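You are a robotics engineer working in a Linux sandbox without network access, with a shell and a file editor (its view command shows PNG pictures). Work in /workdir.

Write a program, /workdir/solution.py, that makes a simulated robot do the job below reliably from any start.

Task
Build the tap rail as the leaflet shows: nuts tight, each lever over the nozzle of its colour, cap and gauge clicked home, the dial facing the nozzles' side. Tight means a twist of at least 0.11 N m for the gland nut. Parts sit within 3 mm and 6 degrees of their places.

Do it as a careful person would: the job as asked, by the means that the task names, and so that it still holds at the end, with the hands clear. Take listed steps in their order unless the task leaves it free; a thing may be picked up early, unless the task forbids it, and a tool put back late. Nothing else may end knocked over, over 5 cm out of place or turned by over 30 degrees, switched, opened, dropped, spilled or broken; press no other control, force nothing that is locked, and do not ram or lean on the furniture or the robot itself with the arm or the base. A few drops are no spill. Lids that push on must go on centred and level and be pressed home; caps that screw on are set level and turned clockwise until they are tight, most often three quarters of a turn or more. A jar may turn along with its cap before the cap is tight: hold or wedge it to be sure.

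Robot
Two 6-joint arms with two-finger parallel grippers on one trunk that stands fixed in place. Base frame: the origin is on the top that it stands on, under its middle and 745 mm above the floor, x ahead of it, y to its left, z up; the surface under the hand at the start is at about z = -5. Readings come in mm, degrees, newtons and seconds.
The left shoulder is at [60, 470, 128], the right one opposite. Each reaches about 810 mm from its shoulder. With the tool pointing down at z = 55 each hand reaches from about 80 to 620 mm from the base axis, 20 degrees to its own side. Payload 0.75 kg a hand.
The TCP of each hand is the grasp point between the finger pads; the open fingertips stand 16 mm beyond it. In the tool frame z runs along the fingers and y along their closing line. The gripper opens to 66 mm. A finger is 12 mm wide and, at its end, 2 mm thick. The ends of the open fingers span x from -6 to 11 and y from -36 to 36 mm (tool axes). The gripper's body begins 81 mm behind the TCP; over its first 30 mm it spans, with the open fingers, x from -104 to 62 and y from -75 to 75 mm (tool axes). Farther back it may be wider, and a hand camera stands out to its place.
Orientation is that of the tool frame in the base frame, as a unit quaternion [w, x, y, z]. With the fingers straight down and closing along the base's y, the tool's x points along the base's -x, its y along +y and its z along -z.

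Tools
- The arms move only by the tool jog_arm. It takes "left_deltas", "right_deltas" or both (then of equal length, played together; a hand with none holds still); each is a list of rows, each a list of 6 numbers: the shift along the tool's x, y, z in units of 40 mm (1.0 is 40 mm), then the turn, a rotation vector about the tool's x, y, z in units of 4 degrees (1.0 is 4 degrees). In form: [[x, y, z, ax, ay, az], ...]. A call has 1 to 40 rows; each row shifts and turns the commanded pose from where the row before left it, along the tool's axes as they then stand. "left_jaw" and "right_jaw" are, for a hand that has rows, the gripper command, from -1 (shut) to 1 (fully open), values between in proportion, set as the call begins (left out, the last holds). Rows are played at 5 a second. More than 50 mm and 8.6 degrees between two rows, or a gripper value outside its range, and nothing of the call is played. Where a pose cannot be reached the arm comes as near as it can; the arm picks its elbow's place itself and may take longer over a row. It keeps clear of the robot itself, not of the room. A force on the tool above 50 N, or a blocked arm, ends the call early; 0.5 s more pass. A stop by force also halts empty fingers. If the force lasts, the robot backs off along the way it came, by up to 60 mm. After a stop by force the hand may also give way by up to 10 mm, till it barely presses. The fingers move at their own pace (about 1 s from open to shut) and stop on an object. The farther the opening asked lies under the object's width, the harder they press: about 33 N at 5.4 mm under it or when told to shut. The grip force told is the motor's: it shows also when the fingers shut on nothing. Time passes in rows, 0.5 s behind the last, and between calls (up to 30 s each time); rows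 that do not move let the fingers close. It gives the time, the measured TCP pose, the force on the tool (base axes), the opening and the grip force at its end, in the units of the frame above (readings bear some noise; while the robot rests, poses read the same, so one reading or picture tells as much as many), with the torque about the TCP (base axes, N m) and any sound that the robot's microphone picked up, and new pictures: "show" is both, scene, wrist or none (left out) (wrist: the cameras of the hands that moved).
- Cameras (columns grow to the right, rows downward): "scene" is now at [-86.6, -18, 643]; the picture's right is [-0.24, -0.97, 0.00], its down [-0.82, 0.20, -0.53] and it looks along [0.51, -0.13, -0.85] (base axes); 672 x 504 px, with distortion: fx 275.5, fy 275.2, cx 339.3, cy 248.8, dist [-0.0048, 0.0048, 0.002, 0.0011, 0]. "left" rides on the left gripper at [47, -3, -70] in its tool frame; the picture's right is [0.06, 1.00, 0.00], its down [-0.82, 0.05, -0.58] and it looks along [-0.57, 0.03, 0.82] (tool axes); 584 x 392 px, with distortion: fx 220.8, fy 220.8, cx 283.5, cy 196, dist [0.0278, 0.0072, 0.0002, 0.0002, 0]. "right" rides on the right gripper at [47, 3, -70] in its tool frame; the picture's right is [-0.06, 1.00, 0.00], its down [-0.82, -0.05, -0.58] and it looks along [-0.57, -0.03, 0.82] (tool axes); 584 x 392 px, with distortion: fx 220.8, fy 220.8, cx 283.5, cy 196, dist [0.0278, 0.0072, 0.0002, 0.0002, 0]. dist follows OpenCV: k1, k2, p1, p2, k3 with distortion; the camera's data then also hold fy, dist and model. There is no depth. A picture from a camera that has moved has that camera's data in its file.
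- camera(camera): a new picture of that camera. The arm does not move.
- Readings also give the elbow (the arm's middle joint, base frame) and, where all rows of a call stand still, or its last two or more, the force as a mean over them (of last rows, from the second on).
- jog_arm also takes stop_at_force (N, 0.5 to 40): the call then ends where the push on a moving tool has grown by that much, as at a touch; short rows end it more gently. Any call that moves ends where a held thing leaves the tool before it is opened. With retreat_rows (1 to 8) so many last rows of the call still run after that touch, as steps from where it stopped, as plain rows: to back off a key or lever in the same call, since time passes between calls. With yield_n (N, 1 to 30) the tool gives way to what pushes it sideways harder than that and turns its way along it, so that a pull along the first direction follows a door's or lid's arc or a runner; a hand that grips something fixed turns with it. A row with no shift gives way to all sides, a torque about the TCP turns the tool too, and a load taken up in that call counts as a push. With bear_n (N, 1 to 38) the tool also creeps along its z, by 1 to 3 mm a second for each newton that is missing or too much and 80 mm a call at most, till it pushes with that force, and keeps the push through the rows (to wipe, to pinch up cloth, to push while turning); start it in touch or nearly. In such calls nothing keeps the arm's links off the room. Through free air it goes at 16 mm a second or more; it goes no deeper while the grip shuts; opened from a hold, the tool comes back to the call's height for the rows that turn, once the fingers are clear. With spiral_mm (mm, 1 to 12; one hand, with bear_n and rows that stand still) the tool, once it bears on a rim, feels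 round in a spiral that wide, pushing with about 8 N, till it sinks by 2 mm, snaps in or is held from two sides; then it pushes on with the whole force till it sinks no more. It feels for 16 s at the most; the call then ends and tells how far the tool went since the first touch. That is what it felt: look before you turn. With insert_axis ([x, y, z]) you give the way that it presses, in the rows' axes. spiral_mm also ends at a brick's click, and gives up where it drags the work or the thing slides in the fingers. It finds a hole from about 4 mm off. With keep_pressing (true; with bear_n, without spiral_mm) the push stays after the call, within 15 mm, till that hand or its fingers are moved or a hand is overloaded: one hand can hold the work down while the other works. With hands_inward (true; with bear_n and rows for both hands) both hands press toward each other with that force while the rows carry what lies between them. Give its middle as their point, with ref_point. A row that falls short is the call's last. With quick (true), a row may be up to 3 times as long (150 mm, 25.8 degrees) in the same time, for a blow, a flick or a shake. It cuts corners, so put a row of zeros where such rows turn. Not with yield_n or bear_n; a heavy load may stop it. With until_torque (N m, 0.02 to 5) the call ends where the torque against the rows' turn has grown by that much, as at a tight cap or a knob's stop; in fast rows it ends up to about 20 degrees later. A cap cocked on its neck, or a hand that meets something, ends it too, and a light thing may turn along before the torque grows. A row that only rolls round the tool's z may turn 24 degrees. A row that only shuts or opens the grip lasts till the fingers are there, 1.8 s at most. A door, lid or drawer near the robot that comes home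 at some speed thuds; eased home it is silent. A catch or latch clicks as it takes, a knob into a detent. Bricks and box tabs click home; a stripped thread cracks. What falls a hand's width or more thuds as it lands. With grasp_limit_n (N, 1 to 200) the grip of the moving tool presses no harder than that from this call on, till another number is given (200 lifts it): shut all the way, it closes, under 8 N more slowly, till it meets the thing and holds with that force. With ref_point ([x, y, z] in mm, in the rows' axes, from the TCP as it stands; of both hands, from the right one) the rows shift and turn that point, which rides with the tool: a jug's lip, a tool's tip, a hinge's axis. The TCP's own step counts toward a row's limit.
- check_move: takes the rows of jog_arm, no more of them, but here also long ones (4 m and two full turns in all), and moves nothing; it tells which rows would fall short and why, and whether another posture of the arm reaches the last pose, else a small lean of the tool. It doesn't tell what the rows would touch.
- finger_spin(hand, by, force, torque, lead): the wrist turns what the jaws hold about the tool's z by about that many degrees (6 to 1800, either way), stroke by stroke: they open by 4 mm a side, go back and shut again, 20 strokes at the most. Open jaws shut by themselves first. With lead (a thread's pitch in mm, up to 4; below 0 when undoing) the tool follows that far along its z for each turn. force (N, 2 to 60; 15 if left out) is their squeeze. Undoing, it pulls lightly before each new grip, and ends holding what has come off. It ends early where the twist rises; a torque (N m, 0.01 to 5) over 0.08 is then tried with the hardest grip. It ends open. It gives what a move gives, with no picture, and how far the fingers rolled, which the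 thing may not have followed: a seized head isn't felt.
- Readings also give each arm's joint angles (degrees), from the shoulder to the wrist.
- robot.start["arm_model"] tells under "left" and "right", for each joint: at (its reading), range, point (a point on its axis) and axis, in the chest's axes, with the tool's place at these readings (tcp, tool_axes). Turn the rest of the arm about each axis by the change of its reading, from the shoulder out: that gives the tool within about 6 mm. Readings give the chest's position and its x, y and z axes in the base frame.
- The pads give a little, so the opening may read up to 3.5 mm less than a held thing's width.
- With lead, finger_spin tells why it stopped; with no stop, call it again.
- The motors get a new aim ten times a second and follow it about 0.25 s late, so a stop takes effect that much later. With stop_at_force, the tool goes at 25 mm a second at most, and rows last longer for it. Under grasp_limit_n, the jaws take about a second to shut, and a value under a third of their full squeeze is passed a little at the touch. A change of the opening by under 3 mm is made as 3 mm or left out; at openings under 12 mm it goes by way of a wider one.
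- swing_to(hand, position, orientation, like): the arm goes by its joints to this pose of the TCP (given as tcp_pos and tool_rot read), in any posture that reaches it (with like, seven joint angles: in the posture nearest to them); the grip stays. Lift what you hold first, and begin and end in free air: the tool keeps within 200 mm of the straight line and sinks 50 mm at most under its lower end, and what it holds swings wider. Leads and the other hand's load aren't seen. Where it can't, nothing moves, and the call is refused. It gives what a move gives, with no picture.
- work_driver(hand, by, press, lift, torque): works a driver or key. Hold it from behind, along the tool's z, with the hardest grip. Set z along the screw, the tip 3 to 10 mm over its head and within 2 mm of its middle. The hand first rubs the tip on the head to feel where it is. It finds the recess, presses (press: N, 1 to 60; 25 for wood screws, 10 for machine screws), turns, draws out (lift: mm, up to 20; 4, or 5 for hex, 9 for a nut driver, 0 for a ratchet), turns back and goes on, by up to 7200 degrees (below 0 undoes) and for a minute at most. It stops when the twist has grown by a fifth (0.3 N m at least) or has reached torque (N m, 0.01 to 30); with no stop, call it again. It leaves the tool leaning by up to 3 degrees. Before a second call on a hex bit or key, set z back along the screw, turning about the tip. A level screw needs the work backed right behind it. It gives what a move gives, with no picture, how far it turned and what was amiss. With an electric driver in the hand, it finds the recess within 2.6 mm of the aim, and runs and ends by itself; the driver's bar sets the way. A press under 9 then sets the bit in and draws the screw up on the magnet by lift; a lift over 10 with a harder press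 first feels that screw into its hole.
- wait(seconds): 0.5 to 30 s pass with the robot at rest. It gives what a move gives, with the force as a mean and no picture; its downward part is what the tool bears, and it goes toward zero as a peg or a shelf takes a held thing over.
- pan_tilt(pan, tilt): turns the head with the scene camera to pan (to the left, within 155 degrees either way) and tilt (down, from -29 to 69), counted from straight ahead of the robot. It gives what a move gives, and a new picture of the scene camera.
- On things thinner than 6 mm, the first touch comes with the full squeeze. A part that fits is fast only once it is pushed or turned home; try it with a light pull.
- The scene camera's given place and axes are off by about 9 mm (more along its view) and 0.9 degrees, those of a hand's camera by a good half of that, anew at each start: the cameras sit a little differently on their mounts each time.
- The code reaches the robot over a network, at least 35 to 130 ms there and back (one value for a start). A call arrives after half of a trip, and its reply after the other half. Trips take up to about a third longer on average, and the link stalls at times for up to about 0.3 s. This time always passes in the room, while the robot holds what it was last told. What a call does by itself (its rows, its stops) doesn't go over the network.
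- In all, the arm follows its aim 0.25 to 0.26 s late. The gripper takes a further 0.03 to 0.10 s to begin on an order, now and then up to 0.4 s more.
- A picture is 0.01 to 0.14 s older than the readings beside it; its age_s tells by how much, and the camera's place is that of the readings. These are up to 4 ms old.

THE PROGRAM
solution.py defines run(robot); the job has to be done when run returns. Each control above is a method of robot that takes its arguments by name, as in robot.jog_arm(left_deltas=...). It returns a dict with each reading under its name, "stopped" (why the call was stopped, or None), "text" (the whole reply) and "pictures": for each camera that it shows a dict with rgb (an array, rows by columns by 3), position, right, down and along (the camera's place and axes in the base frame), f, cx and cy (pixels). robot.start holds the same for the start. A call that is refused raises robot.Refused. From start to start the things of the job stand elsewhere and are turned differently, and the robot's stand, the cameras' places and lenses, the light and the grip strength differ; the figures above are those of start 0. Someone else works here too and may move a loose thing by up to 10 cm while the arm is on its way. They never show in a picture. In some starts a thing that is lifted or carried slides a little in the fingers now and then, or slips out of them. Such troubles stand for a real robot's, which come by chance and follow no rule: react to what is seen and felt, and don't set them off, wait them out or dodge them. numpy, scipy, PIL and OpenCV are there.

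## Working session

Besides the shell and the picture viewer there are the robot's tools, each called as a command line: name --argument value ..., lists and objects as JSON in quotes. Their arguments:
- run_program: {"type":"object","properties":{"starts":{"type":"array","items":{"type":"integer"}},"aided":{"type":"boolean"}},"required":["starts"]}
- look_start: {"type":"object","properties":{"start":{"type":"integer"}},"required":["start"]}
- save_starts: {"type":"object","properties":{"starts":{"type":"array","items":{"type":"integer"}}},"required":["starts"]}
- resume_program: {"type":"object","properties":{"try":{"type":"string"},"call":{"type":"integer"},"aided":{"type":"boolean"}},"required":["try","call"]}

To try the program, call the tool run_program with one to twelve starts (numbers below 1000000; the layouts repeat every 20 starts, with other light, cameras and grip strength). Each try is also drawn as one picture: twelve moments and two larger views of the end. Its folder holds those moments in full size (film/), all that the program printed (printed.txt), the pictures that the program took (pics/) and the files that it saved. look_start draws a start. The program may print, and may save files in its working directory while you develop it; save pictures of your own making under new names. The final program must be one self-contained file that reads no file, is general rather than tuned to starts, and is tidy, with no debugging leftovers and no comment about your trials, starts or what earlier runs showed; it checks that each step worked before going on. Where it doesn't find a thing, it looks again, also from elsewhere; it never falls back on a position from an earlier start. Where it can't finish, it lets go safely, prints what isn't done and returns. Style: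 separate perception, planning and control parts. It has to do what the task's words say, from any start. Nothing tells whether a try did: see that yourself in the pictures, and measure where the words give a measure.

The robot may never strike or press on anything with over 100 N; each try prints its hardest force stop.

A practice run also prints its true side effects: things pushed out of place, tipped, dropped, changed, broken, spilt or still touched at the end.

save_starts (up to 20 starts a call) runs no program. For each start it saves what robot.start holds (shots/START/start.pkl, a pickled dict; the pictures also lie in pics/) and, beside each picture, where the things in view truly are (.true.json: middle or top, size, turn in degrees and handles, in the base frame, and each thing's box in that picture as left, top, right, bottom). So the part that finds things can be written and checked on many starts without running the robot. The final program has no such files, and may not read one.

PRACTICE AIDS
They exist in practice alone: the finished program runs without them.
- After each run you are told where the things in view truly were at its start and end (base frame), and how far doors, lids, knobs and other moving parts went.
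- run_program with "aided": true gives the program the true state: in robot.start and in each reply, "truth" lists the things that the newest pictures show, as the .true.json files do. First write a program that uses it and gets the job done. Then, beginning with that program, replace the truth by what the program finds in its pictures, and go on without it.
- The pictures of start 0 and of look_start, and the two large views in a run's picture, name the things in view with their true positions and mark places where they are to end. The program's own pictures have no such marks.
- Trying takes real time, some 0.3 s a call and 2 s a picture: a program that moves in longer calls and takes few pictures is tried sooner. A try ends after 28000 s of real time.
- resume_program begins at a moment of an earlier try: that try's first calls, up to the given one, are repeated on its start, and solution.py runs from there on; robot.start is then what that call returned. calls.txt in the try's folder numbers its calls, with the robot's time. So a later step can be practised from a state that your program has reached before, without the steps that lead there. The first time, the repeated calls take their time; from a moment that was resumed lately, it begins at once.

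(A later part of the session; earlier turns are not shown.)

```bash
cd /workdir && cat src/70_arm.py src/80_crew.py
```

```text
# ----------------------------------------------------------------------------
# Control: the arms, with their soft and sticky joints.
# ----------------------------------------------------------------------------

class Setback(Exception):
    """A step didn't go as planned; looking again and another attempt may mend it."""


class Strayed(Setback):
    """The rail or a board isn't where it was."""


class NoWay(Setback):
    """The arm can't get to a pose from where it is."""


class Hopeless(Setback):
    """Trying again at once won't help."""


class Link:
    """The robot, the last readings that it gave, and the number of clicks that it has heard."""

    def __init__(self, robot):
        self.robot, self.reading, self.clicks = robot, robot.start, 0

    def call(self, control, **arguments):
        try:
            reply = getattr(self.robot, control)(**arguments)
        except self.robot.Refused as refusal:
            raise Setback(f"{control} was refused: {refusal}") from refusal
        if "left_tcp_pos" in reply:
            self.reading = reply
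        self.clicks += any(sound in str(reply.get("heard")) for sound in ("snap", "click"))
        return reply


class Arm:
    """Moves one arm to true joint angles by aiming past them as far as weight and friction need."""

    STIFFNESS = np.array([0.75, 4.4, 3.9, 0.18, 0.65, 0.18])
    BRISK, STEADY = 40.0, 16.0

    def __init__(self, link, side):
        self.link, self.side, self.linkage = link, side, Linkage(side)
        camera = stated_camera_pose(link.robot.start["pictures"][side])
        self.calibration = Calibration(self.linkage, inverse(self.stated_tool) @ camera)
        self.aim, self.aim_known, self.load, self.last_view = self.read, False, None, None
        self._forget_command()

    def _forget_command(self):
        self.goal = self.urged = self.joints
        self.way, self.trim, self.push = np.zeros((3, 6))

    def _reading(self, name):
        return self.link.reading[f"{self.side}_{name}"]

    @property
    def stated_tool(self):
        return pose(self._reading("tcp_pos"), Rotation.from_quat(np.roll(self._reading("tool_rot"), -1)).as_matrix())

    @property
    def read(self):
        return self.linkage.joints(self.stated_tool, np.inf)

    @property
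    def joints(self):
        return self.calibration.true(self.read)

    @property
    def tool(self):
        return self.linkage.tool(self.joints)

    @property
    def opening(self):
        return float(self._reading("gripper_width"))

    @property
    def force(self):
        return np.array(self._reading("ft_force"), float)

    @property
    def twist(self):
        """The torque against a clockwise turn, seen from above."""
        return float(self._reading("wrist_torque")[2])

    def view(self, reply=None):
        """The view of the hand's camera in the last reply, or a new one."""
        reply = reply or self.link.call("camera", camera=self.side)
        self.last_view = View(reply["pictures"][self.side], self.calibration.camera(self.read), self.read)
        mask_fingers(self.last_view, self.tool, self.opening)
        return self.last_view

    def take_over(self):
        """Commands the pose that the arm has, so that the command, from which all rows count, is known."""
        self._forget_command()
        aim, flip = self._aim_for(self.goal, self.push), self.linkage.sign
        tool, like = self.linkage.tool(aim), np.insert(aim * [flip, 1, 1, flip, 1, flip], 2, 0)
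        quaternion = np.roll(Rotation.from_matrix(tool[:3, :3]).as_quat(), 1)
        self.link.call("swing_to", hand=self.side, position=tool[:3, 3].tolist(),
                       orientation=quaternion.tolist(), like=like.tolist())
        self.aim, self.aim_known = aim, True

    def _aim_for(self, joints, push):
        sag = self.linkage.sag(joints)
        droop = np.array([0, -1.75 * sag[1], -0.52, 0, 0, 0])
        friction = np.array([0.11, 0.22 + abs(sag[1]), 0.42, 0.13, 0.2, 0.17])
        torque = self.linkage.jacobian(joints).T @ np.r_[np.degrees(push[:3]) / 1000, push[3:]]
        urged = joints + self.trim + torque / self.STIFFNESS
        self.goal, self.urged, self.way = joints, urged, np.clip(self.way + (urged - self.urged) / 0.15, -1, 1)
        return self.calibration.read(urged) + droop + friction * self.way

    def _rows_to(self, aim):
        step = inverse(self.linkage.tool(self.aim)) @ self.linkage.tool(aim)
        row = np.r_[step[:3, 3] / 40, rotation_vector(step) / 4].round(7)
        if np.linalg.norm(row[:3]) > 1.2 or np.linalg.norm(row[3:]) > (2.1 if row[:5].any() else 5.9):
            return self._rows_to((self.aim + aim) / 2) + self._rows_to(aim)
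        self.aim = aim
        return [row.tolist()]

    def _play(self, rows, opening=None, **options):
        if opening is not None:
            options[f"{self.side}_jaw"] = float(np.clip(2 * opening / FULL_OPENING - 1, -1, 1))
        for first in range(0, len(rows), 40):
            before = self.read
            reply = self.link.call("jog_arm", **{f"{self.side}_deltas": rows[first:first + 40]}, **options)
            if reply["stopped"] or "out of reach" in reply["text"]:
                # A stop leaves the command where the arm then was, before it sagged.
                self.aim, self.aim_known = self.read, False
                self._forget_command()
                if not reply["stopped"]:
                    raise NoWay(f"a pose is out of the {self.side} arm's reach")
                if "torque grew" not in reply["stopped"]:
                    raise Setback(reply["stopped"])
                self.aim[:5] = before[:5]
                break
        return reply

    def follow(self, path, pace=BRISK, push=np.zeros(6), rest=0, **options):
        """Goes through these joint angles at up to pace mm a row, while its push (N, N m) changes to push."""
        path = np.vstack([self.goal, path])
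        tools = [self.linkage.tool(joints) for joints in path]
        shifts, turns = np.linalg.norm([difference(b, a).reshape(2, 3) for a, b in zip(tools, tools[1:])], axis=2).T
        lengths = np.maximum(shifts, 5 * np.maximum(turns, np.abs(np.diff(path[:, 5]))))
        marks = np.r_[0, np.cumsum(lengths + 1e-6)]
        effort = max(marks[-1], np.linalg.norm((push - self.push) * [1, 1, 1, 50, 50, 50]))
        for count in itertools.count(1):
            speeds = np.minimum(np.minimum(np.arange(count), np.arange(count)[::-1]) + 1, 3) * pace / 3
            if speeds.sum() >= effort:
                break
        rows = []
        for share in np.cumsum(speeds) / speeds.sum():
            joints = np.array([np.interp(share * marks[-1], marks, column) for column in path.T])
            rows += self._rows_to(self._aim_for(joints, self.push + share * (push - self.push)))
        self.push = push
        return self._play(rows + [[0.0] * 6] * rest, **options)

    def slide(self, tool, pace=STEADY, **options):
        """Takes the tool to this pose in a straight line."""
        return self.follow(straight_path(self.linkage, self.goal, tool), pace, **options)

    def roll(self, angle, pace, **options):
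        """Turns the last joint alone to this angle."""
        return self.follow([np.r_[self.goal[:5], angle]], pace, **options)

    def error(self, point):
        """The shift and turn by which a point of the tool falls short of its goal."""
        return difference(self.linkage.tool(self.goal) @ pose(point), self.tool @ pose(point))

    def correct(self, point, height=False):
        """Lets the next move make up for a point's error: sideways by the wrist, which sticks least."""
        slope = carry(self.tool[:3, :3] @ point) @ self.linkage.jacobian(self.goal)
        rows, joints = ([0, 1, 2, 5], [1, 3, 4, 5]) if height else ([0, 1, 5], [3, 4, 5])
        step = np.linalg.pinv(slope[np.ix_(rows, joints)], 0.02) @ self.error(point)[rows].clip(-4, 4)
        self.trim[joints] = np.clip(self.trim[joints] + 0.7 * step, -2.5, 2.5)

    def steer(self, point, tolerance):
        """Works a point of the tool up to its goal."""
        for _ in range(3):
            error = self.error(point)
            if np.linalg.norm(error[:2]) < tolerance and error[2] > -1.6:
                break
            self.correct(point, height=error[2] < -1.6)
            self.follow([self.goal])

    def relax(self):
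        """Aims at the posture that the arm has, so that it presses on nothing."""
        self._forget_command()
        return self.follow([self.goal])

    def grip(self, opening, **options):
        rows = 2 + math.ceil(abs(self.opening - opening) / 16)
        return self._play([[0.0] * 6] * rows, opening, **options)


class Crew:
    """Both arms at one bench: one works while the other keeps out of its way."""

    def __init__(self, robot):
        self.link = Link(robot)
        self.arms = {side: Arm(self.link, side) for side in ("left", "right")}
        self.bench, self.busy = None, None

    @staticmethod
    def parking(sign):
        return pose((255, -405 * sign, 280), DOWN)

    def nearest_arms(self, point):
        return sorted(self.arms.values(), key=lambda arm: distance(arm.linkage.shoulder, point))

    def handiest_arms(self, point):
        """Both arms, the one at work first if the point is well within its reach."""
        return sorted(self.nearest_arms(point),
                      key=lambda arm: arm is not self.busy or distance(arm.linkage.shoulder, point) > 560)

    def obstacles(self, arm, without=None):
        """What the arm must keep clear of: the robot, the other arm's parked hand and the things on the bench."""
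        obstacles = keep_out_shape()
        obstacles.box((-130, -85, -260), (70, 85, 20), self.parking(-arm.linkage.sign))
        if self.bench is not None:
            obstacles.add(self.bench.obstacles(without))
            for part in self.bench.lost:
                obstacles.add(part.shape, part.pose)
        return obstacles

    def space(self, arm, opening):
        load = np.zeros((0, 3)) if arm.load is None else apply(arm.load.grasp, arm.load.shape.points[::3])
        return Space(arm.linkage, self.obstacles(arm, arm.load), opening, load)

    def planner(self, part):
        return Planner(part.kind, self.bench, {side: self.obstacles(arm, part) for side, arm in self.arms.items()})

    def travel(self, arm, tool, opening=None, **options):
        """Takes the tool to this pose by a free way, after the other arm has made room."""
        if self.busy not in (None, arm):
            self.park(self.busy)
        if not arm.aim_known:
            with contextlib.suppress(Setback):
                arm.take_over()
        self.busy, arm.trim = arm, np.zeros(6)
        path = self.space(arm, max(arm.opening, opening or 0)).route(arm.goal, arm.linkage.joints(tool))
        if path is None:
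            raise NoWay(f"no free way for the {arm.side} arm")
        return arm.follow(path, opening=opening, **options)

    def park(self, arm):
        self.travel(arm, self.parking(arm.linkage.sign))
        self.busy = None

    def look_from(self, arm, tool, opening=None):
        return arm.view(self.travel(arm, tool, opening, rest=1, show="wrist"))


class Lookout:
    """Moves the cameras about to calibrate the arms and to find the things on the bench."""

    def __init__(self, crew):
        self.crew, self.survey = crew, Survey(arm.calibration for arm in crew.arms.values())

    @property
    def bench(self):
        return self.crew.bench

    def choose_view(self, arm, target, wishes, least_slant=0.0):
        """The first of the wished (wrist roll, distance, outward lean, sideways lean) that the arm can take."""
        space, outward = self.crew.space(arm, FULL_OPENING), unit((target - arm.linkage.shoulder) * [1, 1, 0])
        for roll, away, out, side in wishes:
            lean = side * outward + out * np.cross(outward, Z)
            tool = viewpoint(arm.calibration.mount, target, heading(outward) - roll, away, lean[:2])
            joints, slant = arm.linkage.joints(tool), angle_between((tool @ arm.calibration.mount)[:3, 3] - target, Z)
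            if slant >= least_slant and arm.linkage.margin(joints) > 0 and space.gap(joints) > 22:
                return tool
        return None

    def views_from(self, arm, tools):
        """The views from those of the poses that the arm can get to."""
        views = []
        for tool in tools:
            if tool is not None:
                with contextlib.suppress(NoWay):
                    views.append(self.crew.look_from(arm, tool, None if arm.load else FULL_OPENING))
        return views

    def look_with_head(self):
        for pan, tilt in (0, 58), (10, 52), (-10, 52), (0, 64):
            reply = self.crew.link.call("pan_tilt", pan=pan, tilt=tilt)
            self.crew.bench = first_look(View(reply["pictures"]["scene"]))
            if self.bench is not None:
                return
        raise Setback("the rail and the parts boards are not in view")

    def calibrate_mount(self, arm):
        for opening in (44, FULL_OPENING):
            view = View(arm.grip(opening, show="wrist")["pictures"][arm.side], arm.calibration.mount)
            found = find_fingers(view, arm.opening)
            if found.support > 0.7:
                self.survey.add(arm.calibration, None, None, view, found)

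    def sight(self, arm, landmark, view, reach, headings=(-3, 0, 3)):
        """Fits a landmark in a view and lets the survey learn from it."""
        view = view.seen_from(arm.calibration.camera(view.joints))
        found = find_near(landmark.shape, view, landmark.pose, reach, headings)
        if found.support < 0.55 or found.length < 500:
            return False
        if landmark not in self.survey.landmarks:
            landmark.pose = landmark.guess = level(found.pose, self.bench.table)
        self.survey.add(arm.calibration, view.joints, landmark, view, found)
        return True

    def calibrate(self, arm):
        """Views of the rail from many postures, which show how the joints' readings are off."""
        rail, views = self.bench.rail, []
        self.calibrate_mount(arm)
        postures = [(90, 240, 0, 0), (150, 190, 10, 18), (40, 190, 25, 0), (0, 180, 8, -18),
                    (-50, 170, 0, 0), (-100, 200, 25, 12), (-150, 170, 5, -8), (-80, 150, 0, 0)]
        for roll, away, out, side in postures:
            wishes = [(roll, away + farther, out + more, side) for more in range(0, 41, 5) for farther in (0, 30)]
            for view in self.views_from(arm, [self.choose_view(arm, apply(rail.pose, (0, 0, BAR_TOP)), wishes)]):
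                headings = (-3, 0, 3) if rail in self.survey.landmarks else (-4, 0, 4, 176, 180, 184)
                if self.sight(arm, rail, view, 12 if len(views) >= 3 else 42, headings):
                    views.append(view)
        dbg("calibrated", arm.side, len(views), arm.calibration.values)
        if len(views) < 4:
            raise Setback(f"the {arm.side} hand's camera doesn't find the rail")
        known = Shape().add(RAIL, rail.pose)
        return [anchored(view.seen_from(arm.calibration.camera(view.joints)), known) for view in views]

    def scan(self, arm, middle, half_size):
        """Views that between them show each spot of a square of the table twice, as far as the arm can."""
        obstacles, spots = self.bench.obstacles(), middle + grid(half_size, half_size, 30)
        spots = spots[obstacles.clearance(spots + 60 * Z) > 0]
        sights = []
        for target, roll in itertools.product(middle + grid(half_size, half_size, 70), (-90, 0, 90)):
            tool = self.choose_view(arm, target, [(roll, 270, out, 0) for out in (0, 12, -12, 24)])
            if tool is not None:
                view = arm.last_view.seen_from(tool @ arm.calibration.mount)
                clear = np.all([view.shows(view.project(spots + 25 * way)) for way in (X, -X, Y, -Y)], axis=0)
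                sights.append((tool, view.sharpness(spots) * clear * ~obstacles.hides(spots, view.eye)))
        need, chosen = np.full(len(spots), 1.6), []
        while sights:
            tool, shown = sights.pop(np.argmax([np.minimum(need, shown).sum() for _, shown in sights]))
            if np.minimum(need, shown).mean() < 0.04:
                break
            need = (need - shown).clip(0)
            chosen.append(tool)
        return self.views_from(arm, sorted(chosen, key=lambda tool: arm.linkage.joints(tool)[5]))

    def survey_board(self, arm):
        """Finds the arm's parts board and the leaflet exactly, and the parts on and around the board."""
        board, leaflet = self.bench.boards[arm.side], self.bench.leaflet
        views = self.scan(arm, apply(board.pose, BOARD_TOP * Z), 200)
        prior, guess = spread([15, 15, 0.1, 0.1, 0.1, 3]), level(board.pose, self.bench.table)
        starts = [likely_places(board.shape, views, [guess @ yaw], grid(24, 24, 4), 1, slack=4)[0] for yaw in yaws(90)]
        fits = [fit(board.shape, views, start, prior, WIDE[2:]) for start in starts]
        self.bench.move(board, max(fits, key=lambda found: found.support).pose)
        seen = sum(self.sight(arm, board, view, 6, [0]) for view in views)
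        views = [view.seen_from(arm.calibration.camera(view.joints)) for view in views]
        found = fit(leaflet.shape, views, level(leaflet.pose, self.bench.table), prior, (20, 16) + WIDE)
        self.bench.move(leaflet, found.pose)
        dbg("board", arm.side, [found.support for found in fits], seen, "of", len(views), "leaflet", found.support)
        self.gather(views)

    def examine(self, spot, views, kinds=tuple(KIT), looks=1):
        """Takes some close looks at a spot, and notes the part that is there, if any."""
        known = self.bench.obstacles()
        for look in range(looks):
            for arm in self.crew.handiest_arms(spot):
                roll = np.clip(arm.goal[5], -100, 100) - look * math.copysign(100, arm.goal[5])
                wishes = [(roll + other, away, out, 0) for away in (155, 185, 215) for out in (0, 15, -15, 30)
                          for other in (0, 40, -40, 80, -80, 180)]
                taken = self.views_from(arm, [self.choose_view(arm, spot + 25 * Z, wishes)])
                if taken:
                    views = views + [anchored(taken[0], known)]
                    break
        found = identify(kinds, views, spot, known)
        if found is None:
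            return None
        self.bench.parts.append(Part(found.kind, found.pose))
        dbg_part("found", self.bench.parts[-1], views[-1], found)
        return self.bench.parts[-1]

    def gather(self, views):
        """Forgets the loose parts that the views show to be gone, and examines whatever else they show."""
        known = self.bench.obstacles()
        views = [anchored(view, known) for view in views]
        for part in [part for part in self.bench.parts if part.seat is None]:
            near = [view for view in best_views(views, part.middle, 3) if view.sharpness(part.middle[None]) > 0.9]
            if len(near) > 1:
                found = Scene(near, self.bench.obstacles(part), part.middle).refine(part.kind, [part.pose])
                if found.quality < 0.3:
                    dbg("gone", part.kind.name, found.quality)
                    self.bench.forget(part)
        traces, failures = Traces(views, self.bench), 0
        while failures < 2:
            spot, amount = traces.strongest()
            if amount < (12 if self.bench.missing() else 45):
                break
            part = self.examine(spot, views)
            if part is None:
                failures += amount < 45
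            else:
                traces.explain(part)

    def close_views(self, point):
        """Slanting views of a point from one side after the other, taken as they are asked for."""
        arm = self.crew.handiest_arms(point)[0]
        for roll, side in (np.clip(arm.goal[5], -90, 90), 0), (0, 22), (-90, -18), (90, 0):
            wishes = [(roll, away, out, side) for away in (135, 165, 200) for out in (15, -15, 30, 0, 40)]
            yield from self.views_from(arm, [self.choose_view(arm, point, wishes, least_slant=24)])

    def find_landmarks(self):
        """Finds the rail and the boards anew, in case they have been moved."""
        for landmark in [self.bench.rail, *self.bench.boards.values()]:
            middle, shape, fits = landmark.pose[:3, 3], self.bench.assembly(landmark), []
            arm = self.crew.nearest_arms(middle)[0]
            for roll in 0, 90, -90:
                tool = self.choose_view(arm, middle, [(roll, 300, out, 0) for out in (0, 12, 24, 36)])
                for view in self.views_from(arm, [tool]):
                    fits += [find_near(shape, view, landmark.pose, 6, [0]),
                             find_near(shape, view, landmark.pose, 110, range(-30, 31, 5))]
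                if any(found.support > 0.6 for found in fits):
                    break
            fits = [found for found in fits if found.support > 0.45 and found.length > 400]
            dbg("landmark", [(found.support, difference(found.pose, landmark.pose)) for found in fits])
            if fits:
                self.bench.move(landmark, max(fits, key=lambda found: found.support).pose)

    def _searches(self, kind):
        """Looks where a part was last seen, then where it may hide, then everywhere; pauses after each look."""
        last_seen = [part.middle for part in self.bench.lost if part.kind is kind][-1:]
        views = [view for spot in last_seen for view in self.comb(spot, 130)]
        yield
        if last_seen:
            self.find_landmarks()
        for spot in self.bench.hiding_places():
            if all(distance(spot[:2], other[:2]) < 130 for other in last_seen):
                yield self.examine(spot, views, [kind], 2)
        middles = [thing.pose[:3, 3] for thing in [*self.bench.boards.values(), self.bench.rail]]
        for spot in last_seen + middles:
            yield self.comb(spot, 280)

    def comb(self, point, half_size):
        spot = np.r_[point[:2], self.bench.table + BOARD_TOP]
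        views = self.scan(self.crew.nearest_arms(spot)[0], spot, half_size)
        self.gather(views)
        return views

    def search(self, kind):
        """Looks for one more part of a kind; tells whether it was found."""
        count = len(self.bench.spare(kind))
        found = any(len(self.bench.spare(kind)) > count for _ in self._searches(kind))
        self.bench.lost = [part for part in self.bench.lost if part.kind is not kind and part.kind in self.bench.missing()]
        return found
```

```bash
cd /workdir && cat src/85_hands.py
```

```text
class Handler:
    """Picks parts up, carries them, and sets, turns and presses them into place."""

    TIPS = FINGERTIP * Z
    HOPS = [(0, 0)] * 2 + [(radius * math.cos(angle), radius * math.sin(angle))
                           for radius, count in ((1.0, 6), (1.9, 8)) for angle in np.arange(count) * 2 * np.pi / count]

    def __init__(self, crew, lookout):
        self.crew, self.lookout, self.bench = crew, lookout, crew.bench

    def lose(self, part, how):
        self.bench.forget(part)
        raise Setback(f"the {part.kind.name} {how}")

    def sight_base(self, base, view, held=None):
        """Finds the rail or a board in a close view. Returns the map from the bench to the arm's reckoning."""
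        shape = self.bench.assembly(base)
        found = fit(shape, [view], base.pose, spread([2, 2, 2, 0.4, 0.4, 0.5]), NEAR, held)
        if found.support < 0.55:
            found = max(found, find_near(shape, view, base.pose, 15, clutter=held), key=lambda other: other.support)
        dbg_fit("base", shape, view, found, base.pose)
        if found.support < 0.4:
            raise Strayed("the rail or a board is no longer where it was")
        self.bench.move(base, found.pose)
        return found.pose @ inverse(base.pose)

    def anchor(self, view, part):
        """The view with its camera's pose corrected by what stands around a part."""
        if part.seat is None:
            return anchored(view, self.bench.obstacles(part))
        return view.seen_from(inverse(self.sight_base(part.seat.base, view)) @ view.pose)

    def locate(self, part, view):
        """Corrects a part's pose by a close view. Returns its pose as the arm that took the view reckons it."""
        true_view = self.anchor(view, part)
        known = self.bench.obstacles(part)
        found = refind(part, true_view, known) if part.seat is None else find_seated(part, [true_view], known)
        dbg_part("locate", part, true_view, found)
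        if found.quality > (0.42 if part.seat is None else 0.6):
            part.pose = found.pose
        elif part.seat is None:
            self.lose(part, "is no longer where it was")
        return view.pose @ inverse(true_view.pose) @ part.pose

    def inspect(self, part, views=()):
        """Finds how a part sits in its seat, from more sides if the first view leaves a doubt."""
        seen, found = [], None
        for view in itertools.islice(itertools.chain(views, self.lookout.close_views(part.middle + 15 * Z)), 3):
            seen.append(self.anchor(view, part))
            found = find_seated(part, seen, self.bench.obstacles(part))
            dbg_part("inspect", part, seen[-1], found)
            if found.quality > 0.4:
                part.pose = found.pose
            telling = part.kind not in LEVERS or angle_between(view.eye - part.middle, Z) > 22
            if found.quality > 0.62 and telling and part.seat.holds(part):
                break
        dbg("sits", part.kind.name, part.seat.error(part))
        if found is not None and found.quality <= 0.4 and not self.bench.captive(part):
            self.lose(part, "is not in its seat")

    def reach(self, part, move):
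        """Brings the open fingers around a part, looking on the way in."""
        arm, tool = self.crew.arms[move.side], part.pose @ move.tool
        view = self.crew.look_from(arm, tool @ shift(0, 0, -STANDOFF), move.opening)
        for last_look in False, True:
            before, seen = part.pose, self.locate(part, view)
            if angle_between(before[:3, 2], part.pose[:3, 2]) > 9:
                raise Setback(f"the {part.kind.name} lies otherwise than it seemed")
            spin = turn(Z, -rotation_vector(inverse(before) @ part.pose)[2] * part.kind.round)
            grip = spin @ inverse(before) @ tool
            tool = part.pose @ grip
            if not last_look:
                view = arm.view(arm.slide(seen @ grip @ shift(0, 0, -26), rest=1, show="wrist"))
        for back in 13, 5, 0:
            arm.correct(self.TIPS, height=True)
            arm.slide(seen @ grip @ shift(0, 0, -back), 10)
        arm.steer(self.TIPS, 1.0)
        dbg_arm("reached", arm)
        return arm, seen

    def grasp(self, part, move):
        arm, seen = self.reach(part, move)
        arm.grip(0)
        if not -5 < arm.opening - move.hold.width < 3:
            dbg_arm("gripped", arm)
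            self.withdraw(arm, move.opening)
            if part.seat is None:
                self.bench.forget(part)
            raise Setback(f"the {part.kind.name} didn't come between the fingers as planned")
        part.hold, part.grasp, arm.load = move.hold, squared_up(inverse(arm.tool) @ seen, move.hold), part
        return arm, seen

    @staticmethod
    def withdraw(arm, opening, **options):
        """Opens the fingers and draws them back the way they came."""
        arm.relax()
        if arm.load is not None:
            arm.load.pose, arm.load = arm.tool @ arm.load.grasp, None
        arm.grip(min(opening, FULL_OPENING))
        return arm.slide(arm.linkage.tool(arm.goal) @ shift(0, 0, -STANDOFF), rest=1, **options)

    def check_grip(self, arm):
        if arm.opening < 3:
            part, arm.load = arm.load, None
            part.pose = part.kind.standing(part.pose, np.r_[apply(arm.tool, self.TIPS)[:2], self.bench.table])
            self.lose(part, "slipped out of the fingers")

    def check_load(self, arm, view):
        """Finds how the part now sits in the fingers."""
        self.check_grip(arm)
        part, view = arm.load, view.seen_from(arm.calibration.mount)
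        found = find_in_hand(part, view)
        dbg_part("in hand", part, view, found)
        if found.quality < 0.3:
            raise Setback(f"the {part.kind.name} has shifted in the fingers")
        part.grasp, part.pose = found.pose, arm.tool @ found.pose

    def pick(self, part, move):
        arm, _ = self.grasp(part, move)
        part.seat, part.fast = None, False
        self.check_load(arm, arm.view(arm.slide(shift(0, 0, LIFT) @ arm.linkage.tool(arm.goal), rest=1, show="wrist")))
        return arm

    @staticmethod
    def lower(arm, target, rim=0.0, play=np.inf):
        """Lowers the load onto a pose, centring it over the rim. Tells how far over the pose it was stopped."""
        grasp, stalls, waits = arm.load.grasp, 0, 0
        wanted, off = (arm.linkage.tool(arm.goal) @ grasp - target)[2, 3], (arm.tool @ grasp - target)[:3, 3]
        while off[2] > 1.2 and wanted > -15 and stalls < 4 and not (stalls and arm.force[2] > 14 - 3 * stalls):
            wait = rim - 1 < off[2] < rim + 4 and np.linalg.norm(off[:2]) > 0.5 * play and waits < 4 and not stalls
            wanted -= 0 if wait else 5 if 8 < off[2] < rim - 4 else 3
            arm.correct(grasp[:3, 3])
            arm.slide(shift(0, 0, wanted) @ target @ inverse(grasp), 8)
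            before, off = off, (arm.tool @ grasp - target)[:3, 3]
            waits, stalls = waits + wait, (stalls + 1) * (before[2] - off[2] < 0.8 and not wait)
            dbg_step(arm, target, wanted)
        return off[2]

    def put(self, arm, target):
        """Sets the load down on the table or a board."""
        part = arm.load
        view = self.crew.look_from(arm, shift(0, 0, LIFT) @ target @ inverse(part.grasp))
        self.check_grip(arm)
        with contextlib.suppress(Setback):
            self.check_load(arm, view)
        if not self.crew.planner(part).manages(arm.side, part, target, 10):
            target = part.kind.standing(part.pose, np.r_[part.middle[:2], apply(target, part.shape.points)[:, 2].min()])
        reckoned = view.pose @ inverse(self.anchor(view, part).pose) @ target
        arm.slide(shift(0, 0, 8) @ reckoned @ inverse(part.grasp))
        self.lower(arm, shift(0, 0, -1) @ reckoned)
        reply = self.withdraw(arm, part.hold.width + 10, show="wrist")
        part.pose = target
        self.locate(part, arm.view(reply))

    def take_aim(self, arm, seat, yaw, view):
        """The seat's pose as the arm reckons it, from a view of the load over it."""
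        part = arm.load
        self.check_load(arm, view)
        target = self.sight_base(seat.base, view, Shape().add(part.shape, part.pose)) @ seat.pose(yaw)
        if not self.crew.planner(part).manages(arm.side, part, seat.pose(yaw), seat.rim - seat.home):
            raise Setback(f"the {part.kind.name} can't go in as it is held")
        return target

    def insert(self, arm, seat, yaw):
        """Lowers the load into a seat, trying all round it where it is stopped. Returns the seat's reckoned pose."""
        part, depth = arm.load, seat.rim - seat.home
        view = self.crew.look_from(arm, shift(0, 0, depth + HOVER) @ seat.pose(yaw) @ inverse(part.grasp))
        target, height = self.take_aim(arm, seat, yaw, view), depth + 2
        for attempt, hop in enumerate(self.HOPS):
            aside, look = shift(*np.multiply(hop, seat.play), 0), attempt in (0, 1, 4, 8, 12)
            reply = arm.slide(shift(0, 0, height + 6) @ aside @ target @ inverse(part.grasp), 10,
                              rest=look, show="wrist" if look else "none")
            if look:
                target = self.take_aim(arm, seat, yaw, arm.view(reply))
            height = self.lower(arm, aside @ target, min(height + 1, depth), seat.play)
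            dbg("hop", attempt, height)
            if height < min(2.5 + attempt, 5):
                part.seat, part.adjustments = seat, 0
                return target
        raise Setback(f"the {part.kind.name} doesn't go into its seat")

    @staticmethod
    def square(arm, target):
        """Turns the load in its seat till it heads like the target or one of its twins."""
        arm.relax()
        centre = pose((arm.tool @ arm.load.grasp)[:3, 3])
        for _ in range(4):
            turns = [difference(target, arm.tool @ arm.load.grasp @ twin)[3:] for twin in arm.load.kind.twins]
            angle = min(turns, key=np.linalg.norm)[2]
            if abs(angle) < 0.4:
                break
            tool = inverse(centre) @ arm.linkage.tool(arm.goal)
            tools = [centre @ turn(Z, share * angle) @ tool for share in np.linspace(0, 1, 16)[1:]]
            arm.follow(arm.linkage.joints(np.array(tools)), 20)

    def leave(self, arm):
        """Lets go of the load in its seat and looks how it sits."""
        part = arm.load
        self.inspect(part, [arm.view(self.withdraw(arm, part.hold.width + 10, show="wrist"))])

    def align(self, part, click=False):
        """Takes hold of a seated part, turns it to head as it should, and pushes it home if it is to click."""
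        planner, holds = self.crew.planner(part), [hold for hold in part.kind.holds if not hold.rough]
        target = part.pose @ pose(matrix=rotation(part.pose[2, :3] * -part.seat.error(part)[5]))
        move = planner.move(part.pose, [target], holds, most_roll=140)
        part.adjustments += 1
        if move is None:
            raise Setback(f"the {part.kind.name} can't be turned")
        arm, seen = self.grasp(part, move)
        target = seen @ inverse(part.pose) @ part.seat.pose()
        self.check_load(arm, arm.view())
        self.square(arm, target)
        if click:
            self.bear_down(arm, part)
        elif part.kind in LEVERS:
            self.lower(arm, target)
        self.leave(arm)

    def bear_down(self, arm, part):
        """Pushes straight down on a part, harder and harder, till it clicks."""
        clicks = self.crew.link.clicks
        for force in range(4, 49, 4):
            arm.correct(self.TIPS)
            arm.follow([arm.goal], 6, push=np.r_[-force * Z, 0, 0, 0])
            dbg_arm(f"press {force}", arm)
            part.fast |= self.crew.link.clicks > clicks
            if part.fast or np.linalg.norm(arm.force) > 41:
                break

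    def press(self, part):
        """Presses on a seated part's top with the shut fingers."""
        top = (0, 0, part.shape.points[:, 2].max())
        move = self.crew.planner(part).move(part.pose, [part.pose], [Hold(top, None, 0, (-3,))], most_roll=30)
        part.adjustments += 1
        if move is None:
            raise Setback(f"the {part.kind.name} can't be pressed")
        arm, _ = self.reach(part, move._replace(opening=0))
        arm.slide(shift(0, 0, -3) @ arm.linkage.tool(arm.goal), 4)
        self.bear_down(arm, part)
        arm.follow([arm.goal], 15)
        arm.slide(shift(0, 0, 12) @ arm.linkage.tool(arm.goal))
        self.inspect(part, [arm.view(self.withdraw(arm, 16, show="wrist"))])

    def wrench(self, nut, grip):
        """The arm that can roll its hand farthest about a seated nut, and its first and last roll."""
        options = []
        for arm in self.crew.arms.values():
            space = Space(arm.linkage, self.crew.obstacles(arm, nut), 50)
            joints, high = (arm.linkage.joints(shift(0, 0, z) @ nut.seat.pose() @ grip) for z in (-4, 45))
            margin = min(arm.linkage.margin(np.r_[each[:5], 0]) for each in (joints, high))
            free = {roll: space.gap(np.r_[joints[:5], roll]) > 5 for roll in range(-160, 161, 10)}
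            for is_free, run in itertools.groupby(free, free.get):
                first, *_, last = 2 * list(run)
                if is_free and margin > -2 and last - first >= 60:
                    options.append((last - first + 6 * min(margin, 40), arm.side, first, last))
        if not options:
            raise Hopeless("no hand can turn the gland nut")
        _, side, first, last = max(options)
        return self.crew.arms[side], first, last

    def screw_down(self, nut):
        """Turns a nut clockwise, stroke by stroke, till the wrist feels it tight."""
        grip = pose((0, 0, 13), DOWN)
        arm, first, last = self.wrench(nut, grip)

        def posture(place):
            return np.r_[arm.linkage.joints(level(place, place[2, 3] - nut.sunk) @ grip)[:5], first]

        view = self.crew.look_from(arm, shift(0, 0, 45) @ arm.linkage.tool(posture(nut.seat.pose())), 50)
        seen = self.sight_base(self.bench.rail, view) @ nut.seat.pose()
        arm.slide(shift(0, 0, 22) @ arm.linkage.tool(posture(seen)))
        arm.correct(self.TIPS, height=True)
        for _ in range(math.ceil(1800 / (last - first))):
            arm.follow([posture(seen)], arm.STEADY)
            arm.steer(self.TIPS, 1.2)
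            arm.grip(0)
            if abs(arm.opening - NUT.holds[0].width) > 5:
                break
            arm.relax()
            nut.fast = self.stroke(arm, nut, last)
            arm.relax()
            arm.grip(50)
            if nut.fast:
                break
            arm.roll(first, 110)
        self.inspect(nut, [arm.view(self.withdraw(arm, 50, show="wrist"))])
        if not nut.fast:
            raise Setback("the gland nut doesn't get tight")
        nut.pose = level(nut.seat.pose(), self.bench.table + NUT_DOWN)

    @staticmethod
    def stroke(arm, nut, last):
        """Bears on the nut and rolls the hand on to the last roll, or till the nut is tight; tells whether it is."""
        first, free = arm.goal[5], (nut.seat.home - nut.sunk - NUT_DOWN - 0.3) / THREAD_PITCH * 360
        bearing, twists, tight = np.r_[-8 * Z, 0, 0, 0], [], False
        arm.roll(first, 20, push=bearing)
        arm.roll(np.clip(first + free, first, last), 100, push=bearing, until_torque=0.12)
        dbg_arm("stroke", arm)
        while not tight and arm.goal[5] < (last + 6 if arm.twist > 0.12 else last - 1):
            if len(twists) >= 4 and np.mean(twists[-3:]) < 0.065:
                twists.clear()
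                arm.roll(last, 14, push=bearing, until_torque=0.05)
                dbg_arm("stroke slow", arm)
            else:
                arm.roll(arm.goal[5] + 1.2, 20, push=bearing)
                twists.append(arm.twist)
                tight = arm.twist >= TIGHT or sum(twists[-4:]) >= 4 * 0.8 * TIGHT
                dbg_arm("more", arm)
        nut.sunk += (arm.joints[5] - first) / 360 * THREAD_PITCH
        return tight

    def put_away(self, arm):
        """Sets the load down wherever the arm can, so that it can be taken up afresh."""
        part, planner = arm.load, self.crew.planner(arm.load)
        if apply(arm.tool @ part.grasp, part.shape.points)[:, 2].min() < self.bench.table + 90:
            arm.slide(shift(0, 0, 35) @ arm.linkage.tool(arm.goal))
        for stages, holder in planner.stages(part.middle):
            target = None if holder else planner.best_target(arm.side, part, stages, LIFT)
            if target is not None:
                return self.put(arm, target)
        spot = min(planner.free_spots(part.middle), key=lambda spot: distance(spot, arm.linkage.shoulder))
        return self.put(arm, part.kind.standing(arm.tool @ part.grasp, spot))

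    def free_hand(self, arm):
        """Gets a hand empty and out of any tight spot."""
        if arm.load is None:
            if arm is self.crew.busy and self.crew.space(arm, arm.opening).gap(arm.joints) < 12:
                self.withdraw(arm, arm.opening + 6)
        elif arm.load.seat is not None:
            self.leave(arm)
        else:
            arm.grip(0)
            self.check_grip(arm)
            self.put_away(arm)
```

```bash
cd /workdir && cat src/90_job.py src/65_grips.py
```

```text
# ----------------------------------------------------------------------------
# The job.
# ----------------------------------------------------------------------------

Step = collections.namedtuple("Step", "name seat under")


def leaflet_steps(rail, levers):
    """The steps in the leaflet's order; each names the step whose part must be in place under its own."""
    plugs, nuts, handles = [], [], []
    for x, lever in zip(BOSSES, levers):
        tap = lever.name.replace("lever", "tap")
        plugs.append(Step(f"plug of the {tap}", Seat(PLUG, rail, x, 0, BOSS_TOP, 29, 2.0), None))
        nuts.append(Step(f"nut of the {tap}, tight", Seat(NUT, rail, x, 0, 75.3, 49, 1.4), plugs[-1]))
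        handles.append(Step(f"{lever.name} over its nozzle", Seat(lever, rail, x, 0, 83, 72, 0.9), nuts[-1]))
    cap = Step("blanking cap, clicked home", Seat(CAP, rail, SPIGOT, 0, SPIGOT_TOP, 34, 1.0), None)
    gauge = Step("pressure gauge, clicked home", Seat(GAUGE, rail, SOCKET, 0, SOCKET_TOP, 30, 1.0), None)
    return [*plugs, *nuts, *handles, cap, gauge]


class Job:
    """Builds the tap rail step by step, and checks each step before it goes on."""

    SETBACKS = 10

    def __init__(self, robot):
        self.crew = Crew(robot)
        self.lookout, self.handler = None, None
        self.steps, self.done = [], set()

    def prepare(self):
        """Calibrates the arms, finds all things, and reads the nozzles' colours."""
        self.lookout, self.crew.bench, views = Lookout(self.crew), None, []
        for arm in self.crew.arms.values():
            arm.calibration.values[:] = 0
            self.crew.park(arm)
        self.lookout.look_with_head()
        for side in "right", "left":
            views = self.lookout.calibrate(self.crew.arms[side])
            self.lookout.survey_board(self.crew.arms[side])
        bench = self.crew.bench
        for kind in list(bench.missing().elements()):
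            if kind in bench.missing():
                self.lookout.search(kind)
        self.steps = leaflet_steps(bench.rail, nozzle_colours(views, bench.rail))
        self.handler = Handler(self.crew, self.lookout)

    def part_in(self, seat):
        return next((part for part in self.crew.bench.parts if part.seat is seat), None)

    def targets(self, step):
        """The poses in which the step's part may go in, and the cost of each."""
        seat = step.seat
        if seat.kind in LEVERS:
            plug = self.part_in(step.under.under.seat)
            return [seat.pose(plug.seat.error(plug)[5]) @ twin for twin in seat.kind.twins], 0.0
        angles = range(0, 360, 10 if seat.kind is PLUG else 15) if seat.kind.round else [0]
        return [seat.pose(angle) for angle in angles], [2.5 * (seat.kind is PLUG and angle % 180 != 0) for angle in angles]

    def choose_move(self, step):
        """The loose part that is best brought to the step's seat, and its first move."""
        seat, bench = step.seat, self.crew.bench
        if not bench.spare(seat.kind) or any(part.kind is seat.kind for part in bench.lost):
            self.lookout.search(seat.kind)
        loose = bench.spare(seat.kind)
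        if not loose:
            raise Hopeless(f"no {seat.kind.name} is to be found")
        in_the_way = [part for part in loose if RAIL.clearance(apply(inverse(bench.rail.pose), part.middle)) < 30]
        targets, extras = self.targets(step)
        plans = [(self.crew.planner(part).first_move(part.pose, targets, seat, extras), part) for part in loose]
        if not any(move for move, _ in plans):
            self.handler.lose(loose[0], "can't be taken as it seems to lie")
        return min((plan for plan in plans if plan[0]), key=lambda plan: (plan[1] not in in_the_way, plan[0].cost))

    def bring(self, step):
        """Makes one move that brings a loose part nearer to the step's seat, or into it."""
        bench, (move, part) = self.crew.bench, self.choose_move(step)
        dbg_move(part, move)
        with bench.trying(part.pose @ move.tool):
            arm = self.handler.pick(part, move)
        with bench.trying(move.target @ move.tool):
            if move.seat is None:
                self.handler.put(arm, move.target)
            else:
                self.set_in(step, arm, move.seat, move.target)

    def set_in(self, step, arm, seat, target):
        """Sets the arm's load into the step's seat or a holder, and lets go of it."""
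        part, planner, rise = arm.load, self.crew.planner(arm.load), seat.rim - seat.home + 6
        if seat is step.seat and not planner.manages(arm.side, part, target, rise):
            targets, extras = self.targets(step)
            target = planner.best_target(arm.side, part, targets, rise, extras)
            if target is None:
                raise Setback(f"the {part.kind.name} can't go in as it is held")
        if target[2, 2] < 0:
            part.grasp = part.grasp @ part.kind.twins[1]
        yaw, clicks = heading(target[:3, 1]) - heading(seat.pose()[:3, 1]), self.crew.link.clicks
        reckoned = self.handler.insert(arm, seat, yaw)
        part.fast = part.kind in (CAP, GAUGE) and seat is step.seat and self.crew.link.clicks > clicks
        if seat.kind in LEVERS:
            self.handler.square(arm, reckoned @ turn(Z, -yaw))
        self.handler.leave(arm)

    def settle(self, part):
        """Does the next thing that a part in its seat needs; tells whether it needed nothing."""
        _, _, height, _, _, yaw = part.seat.error(part)
        askew = abs(yaw) > (12.0 if part.kind.round else 3.0 if part.fast else 1.2) + 0.6 * part.adjustments
        proud = part.kind in LEVERS and height > 2.3 + 0.4 * part.adjustments
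        if part.fast and (part.kind is not GAUGE or not askew):
            return True
        if not part.fast and not part.seat.holds(part):
            part.seat = None
        elif part.kind is NUT:
            self.handler.screw_down(part)
        elif part.kind is CAP or part.kind is GAUGE and part.adjustments > 1 and not askew:
            self.handler.press(part)
        elif part.kind is GAUGE or askew or proud:
            self.handler.align(part, click=part.kind is GAUGE and not part.fast)
        else:
            return True
        return False

    def advance(self, step, look):
        """Does the next thing that a step needs, after a look at its seat if asked; tells whether it is done."""
        for arm in self.crew.arms.values():
            self.handler.free_hand(arm)
        part = self.part_in(step.seat)
        if part is not None:
            if look:
                self.handler.inspect(part)
            return self.settle(part)
        if step.seat.kind in LEVERS:
            plug = self.part_in(step.under.under.seat)
            if look:
                self.handler.inspect(plug)
            if abs(plug.seat.error(plug)[5]) > 12 + 4 * plug.adjustments:
                self.handler.align(plug)
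                return False
        self.bring(step)
        return False

    def do(self, step):
        """Works at a step through its setbacks; tells whether it got done."""
        setbacks, look, strayed = 0, True, False
        self.crew.bench.failed_grips.clear()
        for _ in range(2 * self.SETBACKS):
            try:
                if strayed:
                    self.lookout.find_landmarks()
                if self.advance(step, look):
                    return True
                look = strayed = False
            except Setback as setback:
                print(f"{step.name}: {setback}")
                dbg_setback()
                setbacks, look, strayed = setbacks + 1, True, isinstance(setback, Strayed)
                if setbacks == self.SETBACKS or isinstance(setback, Hopeless):
                    break
        return False

    def build(self):
        """Goes through the steps, and once more to check what can still be seen and to mend what is amiss."""
        for checking in False, True:
            for step in self.steps:
                due = step not in self.done or checking and step.seat.kind not in (PLUG, NUT)
                if due and (step.under is None or step.under in self.done):
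                    dbg_checkpoint(self, step.name, checking)
                    self.done.discard(step)
                    if self.do(step):
                        self.done.add(step)

    def finish(self):
        """Lets go, takes the hands clear, and tells how far the job has got."""
        for arm, _ in itertools.product(self.crew.arms.values(), range(3)):
            with contextlib.suppress(Setback):
                if self.handler is not None:
                    self.handler.free_hand(arm)
                if arm is self.crew.busy:
                    self.crew.park(arm)
        undone = [step.name for step in self.steps if step not in self.done] if self.steps else ["all steps"]
        print("Not done: " + "; ".join(undone) if undone else "The tap rail is built.")


def run(robot):
    job = Job(robot)
    for _ in range(3):
        try:
            job.prepare()
            break
        except Setback as setback:
            print(f"looking around: {setback}")
    job.build()
    job.finish()


STANDOFF, LIFT, HOVER = 70.0, 60.0, 16.0

# A grip has the tool's poses in the part's frame at the depths that are possible, the best first.
Grip = collections.namedtuple("Grip", "hold tools")
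Move = collections.namedtuple("Move", "side hold tool opening target seat cost")


def pinch(point, closing, approach, depth):
    """The tool's pose whose fingertips reach by depth beyond a point."""
    axes = np.c_[np.cross(closing, approach), closing, approach]
    return pose(point + axes @ (-PAD_X, 0, depth - FINGERTIP), axes)


def grips_from_above(shape, holds, up):
    """The grips in which the fingers meet the part only at the hold; up is in the part's frame."""
    result = []
    for hold in holds:
        balls = hand_balls(hold.width + 1)
        closings, spins = [X], [turn(Z, heading(up) + angle) for angle in range(0, 360, 15)]
        if hold.closing is not None:
            closings, spins = [hold.closing, -hold.closing], [np.eye(4)]
        for closing, angle in itertools.product(closings, range(0, 360, 5)):
            approach = rotation(closing * angle) @ np.roll(closing, 1)
            tools = [pinch(hold.point, closing, approach, depth) for depth in hold.depths]
            tools = [tool for tool in tools if (shape.clearance(apply(tool, balls[:, :3])) - balls[:, 3]).min() > -1]
            result += [Grip(hold, spin @ np.array(tools)) for spin in spins
                       if tools and up @ spin[:3, :3] @ approach < -0.5 and abs(up @ spin[:3, :3] @ closing) < 0.65]
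    return result


class Planner:
    """Chooses the arm and the grip that take a part to a pose, by way of other places if need be."""

    def __init__(self, kind, bench, obstacles):
        self.kind, self.bench, self.obstacles = kind, bench, obstacles
        self.linkages = {side: Linkage(side) for side in obstacles}
        self.spaces, self.squeezes = {}, {}

    def strain(self, side, tools, rise):
        """The cost of each pose, endless where the arm can't reach it, or back off or rise from it."""
        linkage = self.linkages[side]
        poses = tools, tools @ shift(0, 0, -STANDOFF), shift(0, 0, rise) @ tools
        margin = np.min([linkage.margin(linkage.joints(each)) for each in poses], axis=0)
        tilt = np.degrees(np.arccos(np.clip(-tools[..., 2, 2], -1, 1)))
        cost = ((10 - margin).clip(0) / 6) ** 2 + (tilt / 25) ** 2 + (4 * tools[..., 2, 1]) ** 2
        for failed in self.bench.failed_grips:
            cost += 3 * (np.abs(tools - failed) < [0.4, 0.4, 0.4, 30]).all((-2, -1))
        return np.where(margin > 0.5, cost, np.inf)

    def squeeze(self, side, tool, opening):
        """The cost of the hand's nearness to other things on its way in to a pose, endless if it touches."""
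        key = side, opening, np.rint(tool * [40, 40, 40, 2]).astype(int).tobytes()
        if key not in self.squeezes:
            if key[:2] not in self.spaces:
                self.spaces[key[:2]] = Space(self.linkages[side], self.obstacles[side], opening)
            space, cost = self.spaces[key[:2]], 0.0
            for back in 0, 8, 22, 45, STANDOFF:
                gaps = space.gaps(space.linkage.joints(tool @ shift(0, 0, -back)))
                cost += np.inf if gaps.min() < 0.7 else ((4 - gaps).clip(0) ** 2).sum() / 80
                if cost == np.inf:
                    break
            self.squeezes[key] = cost
        return self.squeezes[key]

    def entry(self, side, tool, hold):
        """The cost and the opening with which the fingers best come down around a hold."""
        for extra, penalty in (16, 0), (8, 1.5):
            opening = min(hold.width + extra, FULL_OPENING)
            cost = self.squeeze(side, tool, opening) + penalty
            if cost < np.inf:
                break
        return cost, opening

    def move(self, place, targets, holds, seat=None, extras=0.0, most_roll=360.0):
        """The best move from place to any of the targets, each of which has its extra cost, or None."""
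        grips = grips_from_above(self.kind.shape, holds, place[2, :3])
        if not grips or not len(targets):
            return None
        tools, costs = np.array([grip.tools[0] for grip in grips]), []
        starts, ends = place @ tools, np.array(targets)[:, None] @ tools
        rise = LIFT if seat is None else seat.rim + HOVER - seat.home
        for side, linkage in self.linkages.items():
            roll = np.abs(linkage.joints(ends)[..., 5] - linkage.joints(starts)[:, 5])
            costs.append(self.strain(side, starts, LIFT) + 1.5 * self.strain(side, ends, rise)
                         + np.where(roll < most_roll, roll / 600, np.inf)
                         + [2.0 * (grip.hold is not holds[0]) for grip in grips] + np.reshape(extras, (-1, 1)))
        costs, moves = np.array(costs), []
        for index in zip(*np.unravel_index(np.argsort(costs, axis=None)[:20000], costs.shape)):
            if len(moves) == 60 or costs[index] >= min((move.cost for move in moves), default=np.inf):
                break
            side, target, grip = list(self.linkages)[index[0]], targets[index[1]], grips[index[2]]
            for rank, tool in enumerate(grip.tools):
                cost, opening = self.entry(side, place @ tool, grip.hold)
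                if cost < np.inf:
                    cost += self.squeeze(side, shift(0, 0, 1) @ target @ tool, grip.hold.width + 10)
                if cost < np.inf:
                    moves.append(Move(side, grip.hold, tool, opening, target, seat, costs[index] + cost + 1.2 * rank))
                    break
        return min(moves, key=lambda move: move.cost, default=None)

    def manages(self, side, part, target, rise):
        """Whether the arm can lower the part, as it holds it, onto a pose from so far above."""
        linkage, tool = self.linkages[side], target @ inverse(part.grasp)
        joints = linkage.joints(np.array([shift(0, 0, 4) @ tool, shift(0, 0, rise) @ tool]))
        gap = Space(linkage, self.obstacles[side], part.hold.width + 5).gap(joints[0])
        return linkage.margin(joints).min() > -2.5 and gap > -1

    def best_target(self, side, part, targets, rise, extras=0.0):
        """The target that the arm best reaches with the part as it holds it, or None."""
        costs = self.strain(side, np.reshape(targets, (-1, 4, 4)) @ inverse(part.grasp), rise) + extras
        return next((targets[k] for k in np.argsort(costs)
                     if costs[k] < np.inf and self.manages(side, part, targets[k], rise)), None)

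    def free_spots(self, near):
        """Some level spots with room around them: those that both arms reach best, and those nearest to a point."""
        floor = apply(self.bench.frame, grid(240, 440, 20))
        spots = np.vstack([floor, floor + BOARD_TOP * Z])
        obstacles = next(iter(self.obstacles.values()))
        for offset in grid(42, 42, 14):
            if np.linalg.norm(offset) < self.kind.radius + 8:
                spots = spots[obstacles.clearance(spots + offset - 2 * Z) < 0]
            spots = spots[obstacles.clearance(spots + offset + 7 * Z) > 6.5]
        spots = spots[obstacles.clearance(spots + 170 * Z) > 100]
        reach = np.max([np.linalg.norm(spots - linkage.shoulder, axis=1) for linkage in self.linkages.values()], axis=0)
        chosen = []
        for order, count in (reach, 7), (np.linalg.norm(spots - near, axis=1), 10):
            for spot in spots[np.argsort(order)]:
                if len(chosen) < count and all(distance(spot, other) > 55 for other in chosen):
                    chosen.append(spot)
        return chosen

    def stages(self, near):
        """Groups of poses in which the part can be left for a while, each with its seat if it needs one."""
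        if self.kind is GAUGE:
            x, y, _, _, top = HOLDERS["right"][0]
            holder = Seat(GAUGE, self.bench.boards["right"], x, y, top, BOARD_TOP, 1.0)
            yield [holder.pose(yaw) for yaw in range(0, 360, 10)], holder
        spots = self.free_spots(near)
        for rest in self.kind.rests:
            yield [self.kind.standing(yaw @ rest @ twin, spot) for spot in spots for yaw in yaws(30)
                   for twin in self.kind.twins[:1 if self.kind.round else 2]], None

    def first_move(self, place, targets, seat, extras):
        """The first of the moves that bring the part into its seat, or None."""
        best = self._chain(place, (targets, seat, extras), 0)
        for stops, limit in (1, 14), (2, np.inf):
            if best is None or best.cost > limit:
                moves = best, self._chain(place, (targets, seat, extras), stops)
                best = min(filter(None, moves), key=lambda move: move.cost, default=None)
        return best

    def _chain(self, place, goal, stops):
        """The first move of a way with so many stops, with the cost of the whole way."""
        targets, seat, extras = goal
        if not stops:
            return self.move(place, targets, [hold for hold in self.kind.holds if not hold.rough], seat, extras)
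        shoulder = min((linkage.shoulder for linkage in self.linkages.values()),
                       key=lambda point: distance(point, targets[0][:3, 3]))
        for stages, holder in self.stages(place[:3, 3]):
            for _ in range(3):
                far = [(max(distance(stage[:2, 3], shoulder[:2]) - 500, 0) / 50) ** 2 for stage in stages]
                move = self.move(place, stages, self.kind.holds, holder, far)
                if move is None:
                    break
                onward = self._chain(move.target, goal, stops - 1)
                if onward is not None:
                    return move._replace(cost=0.5 * move.cost + onward.cost + 3)
                stages = [stage for stage in stages if np.abs(difference(stage, move.target)).max() > 50]
        return None
```

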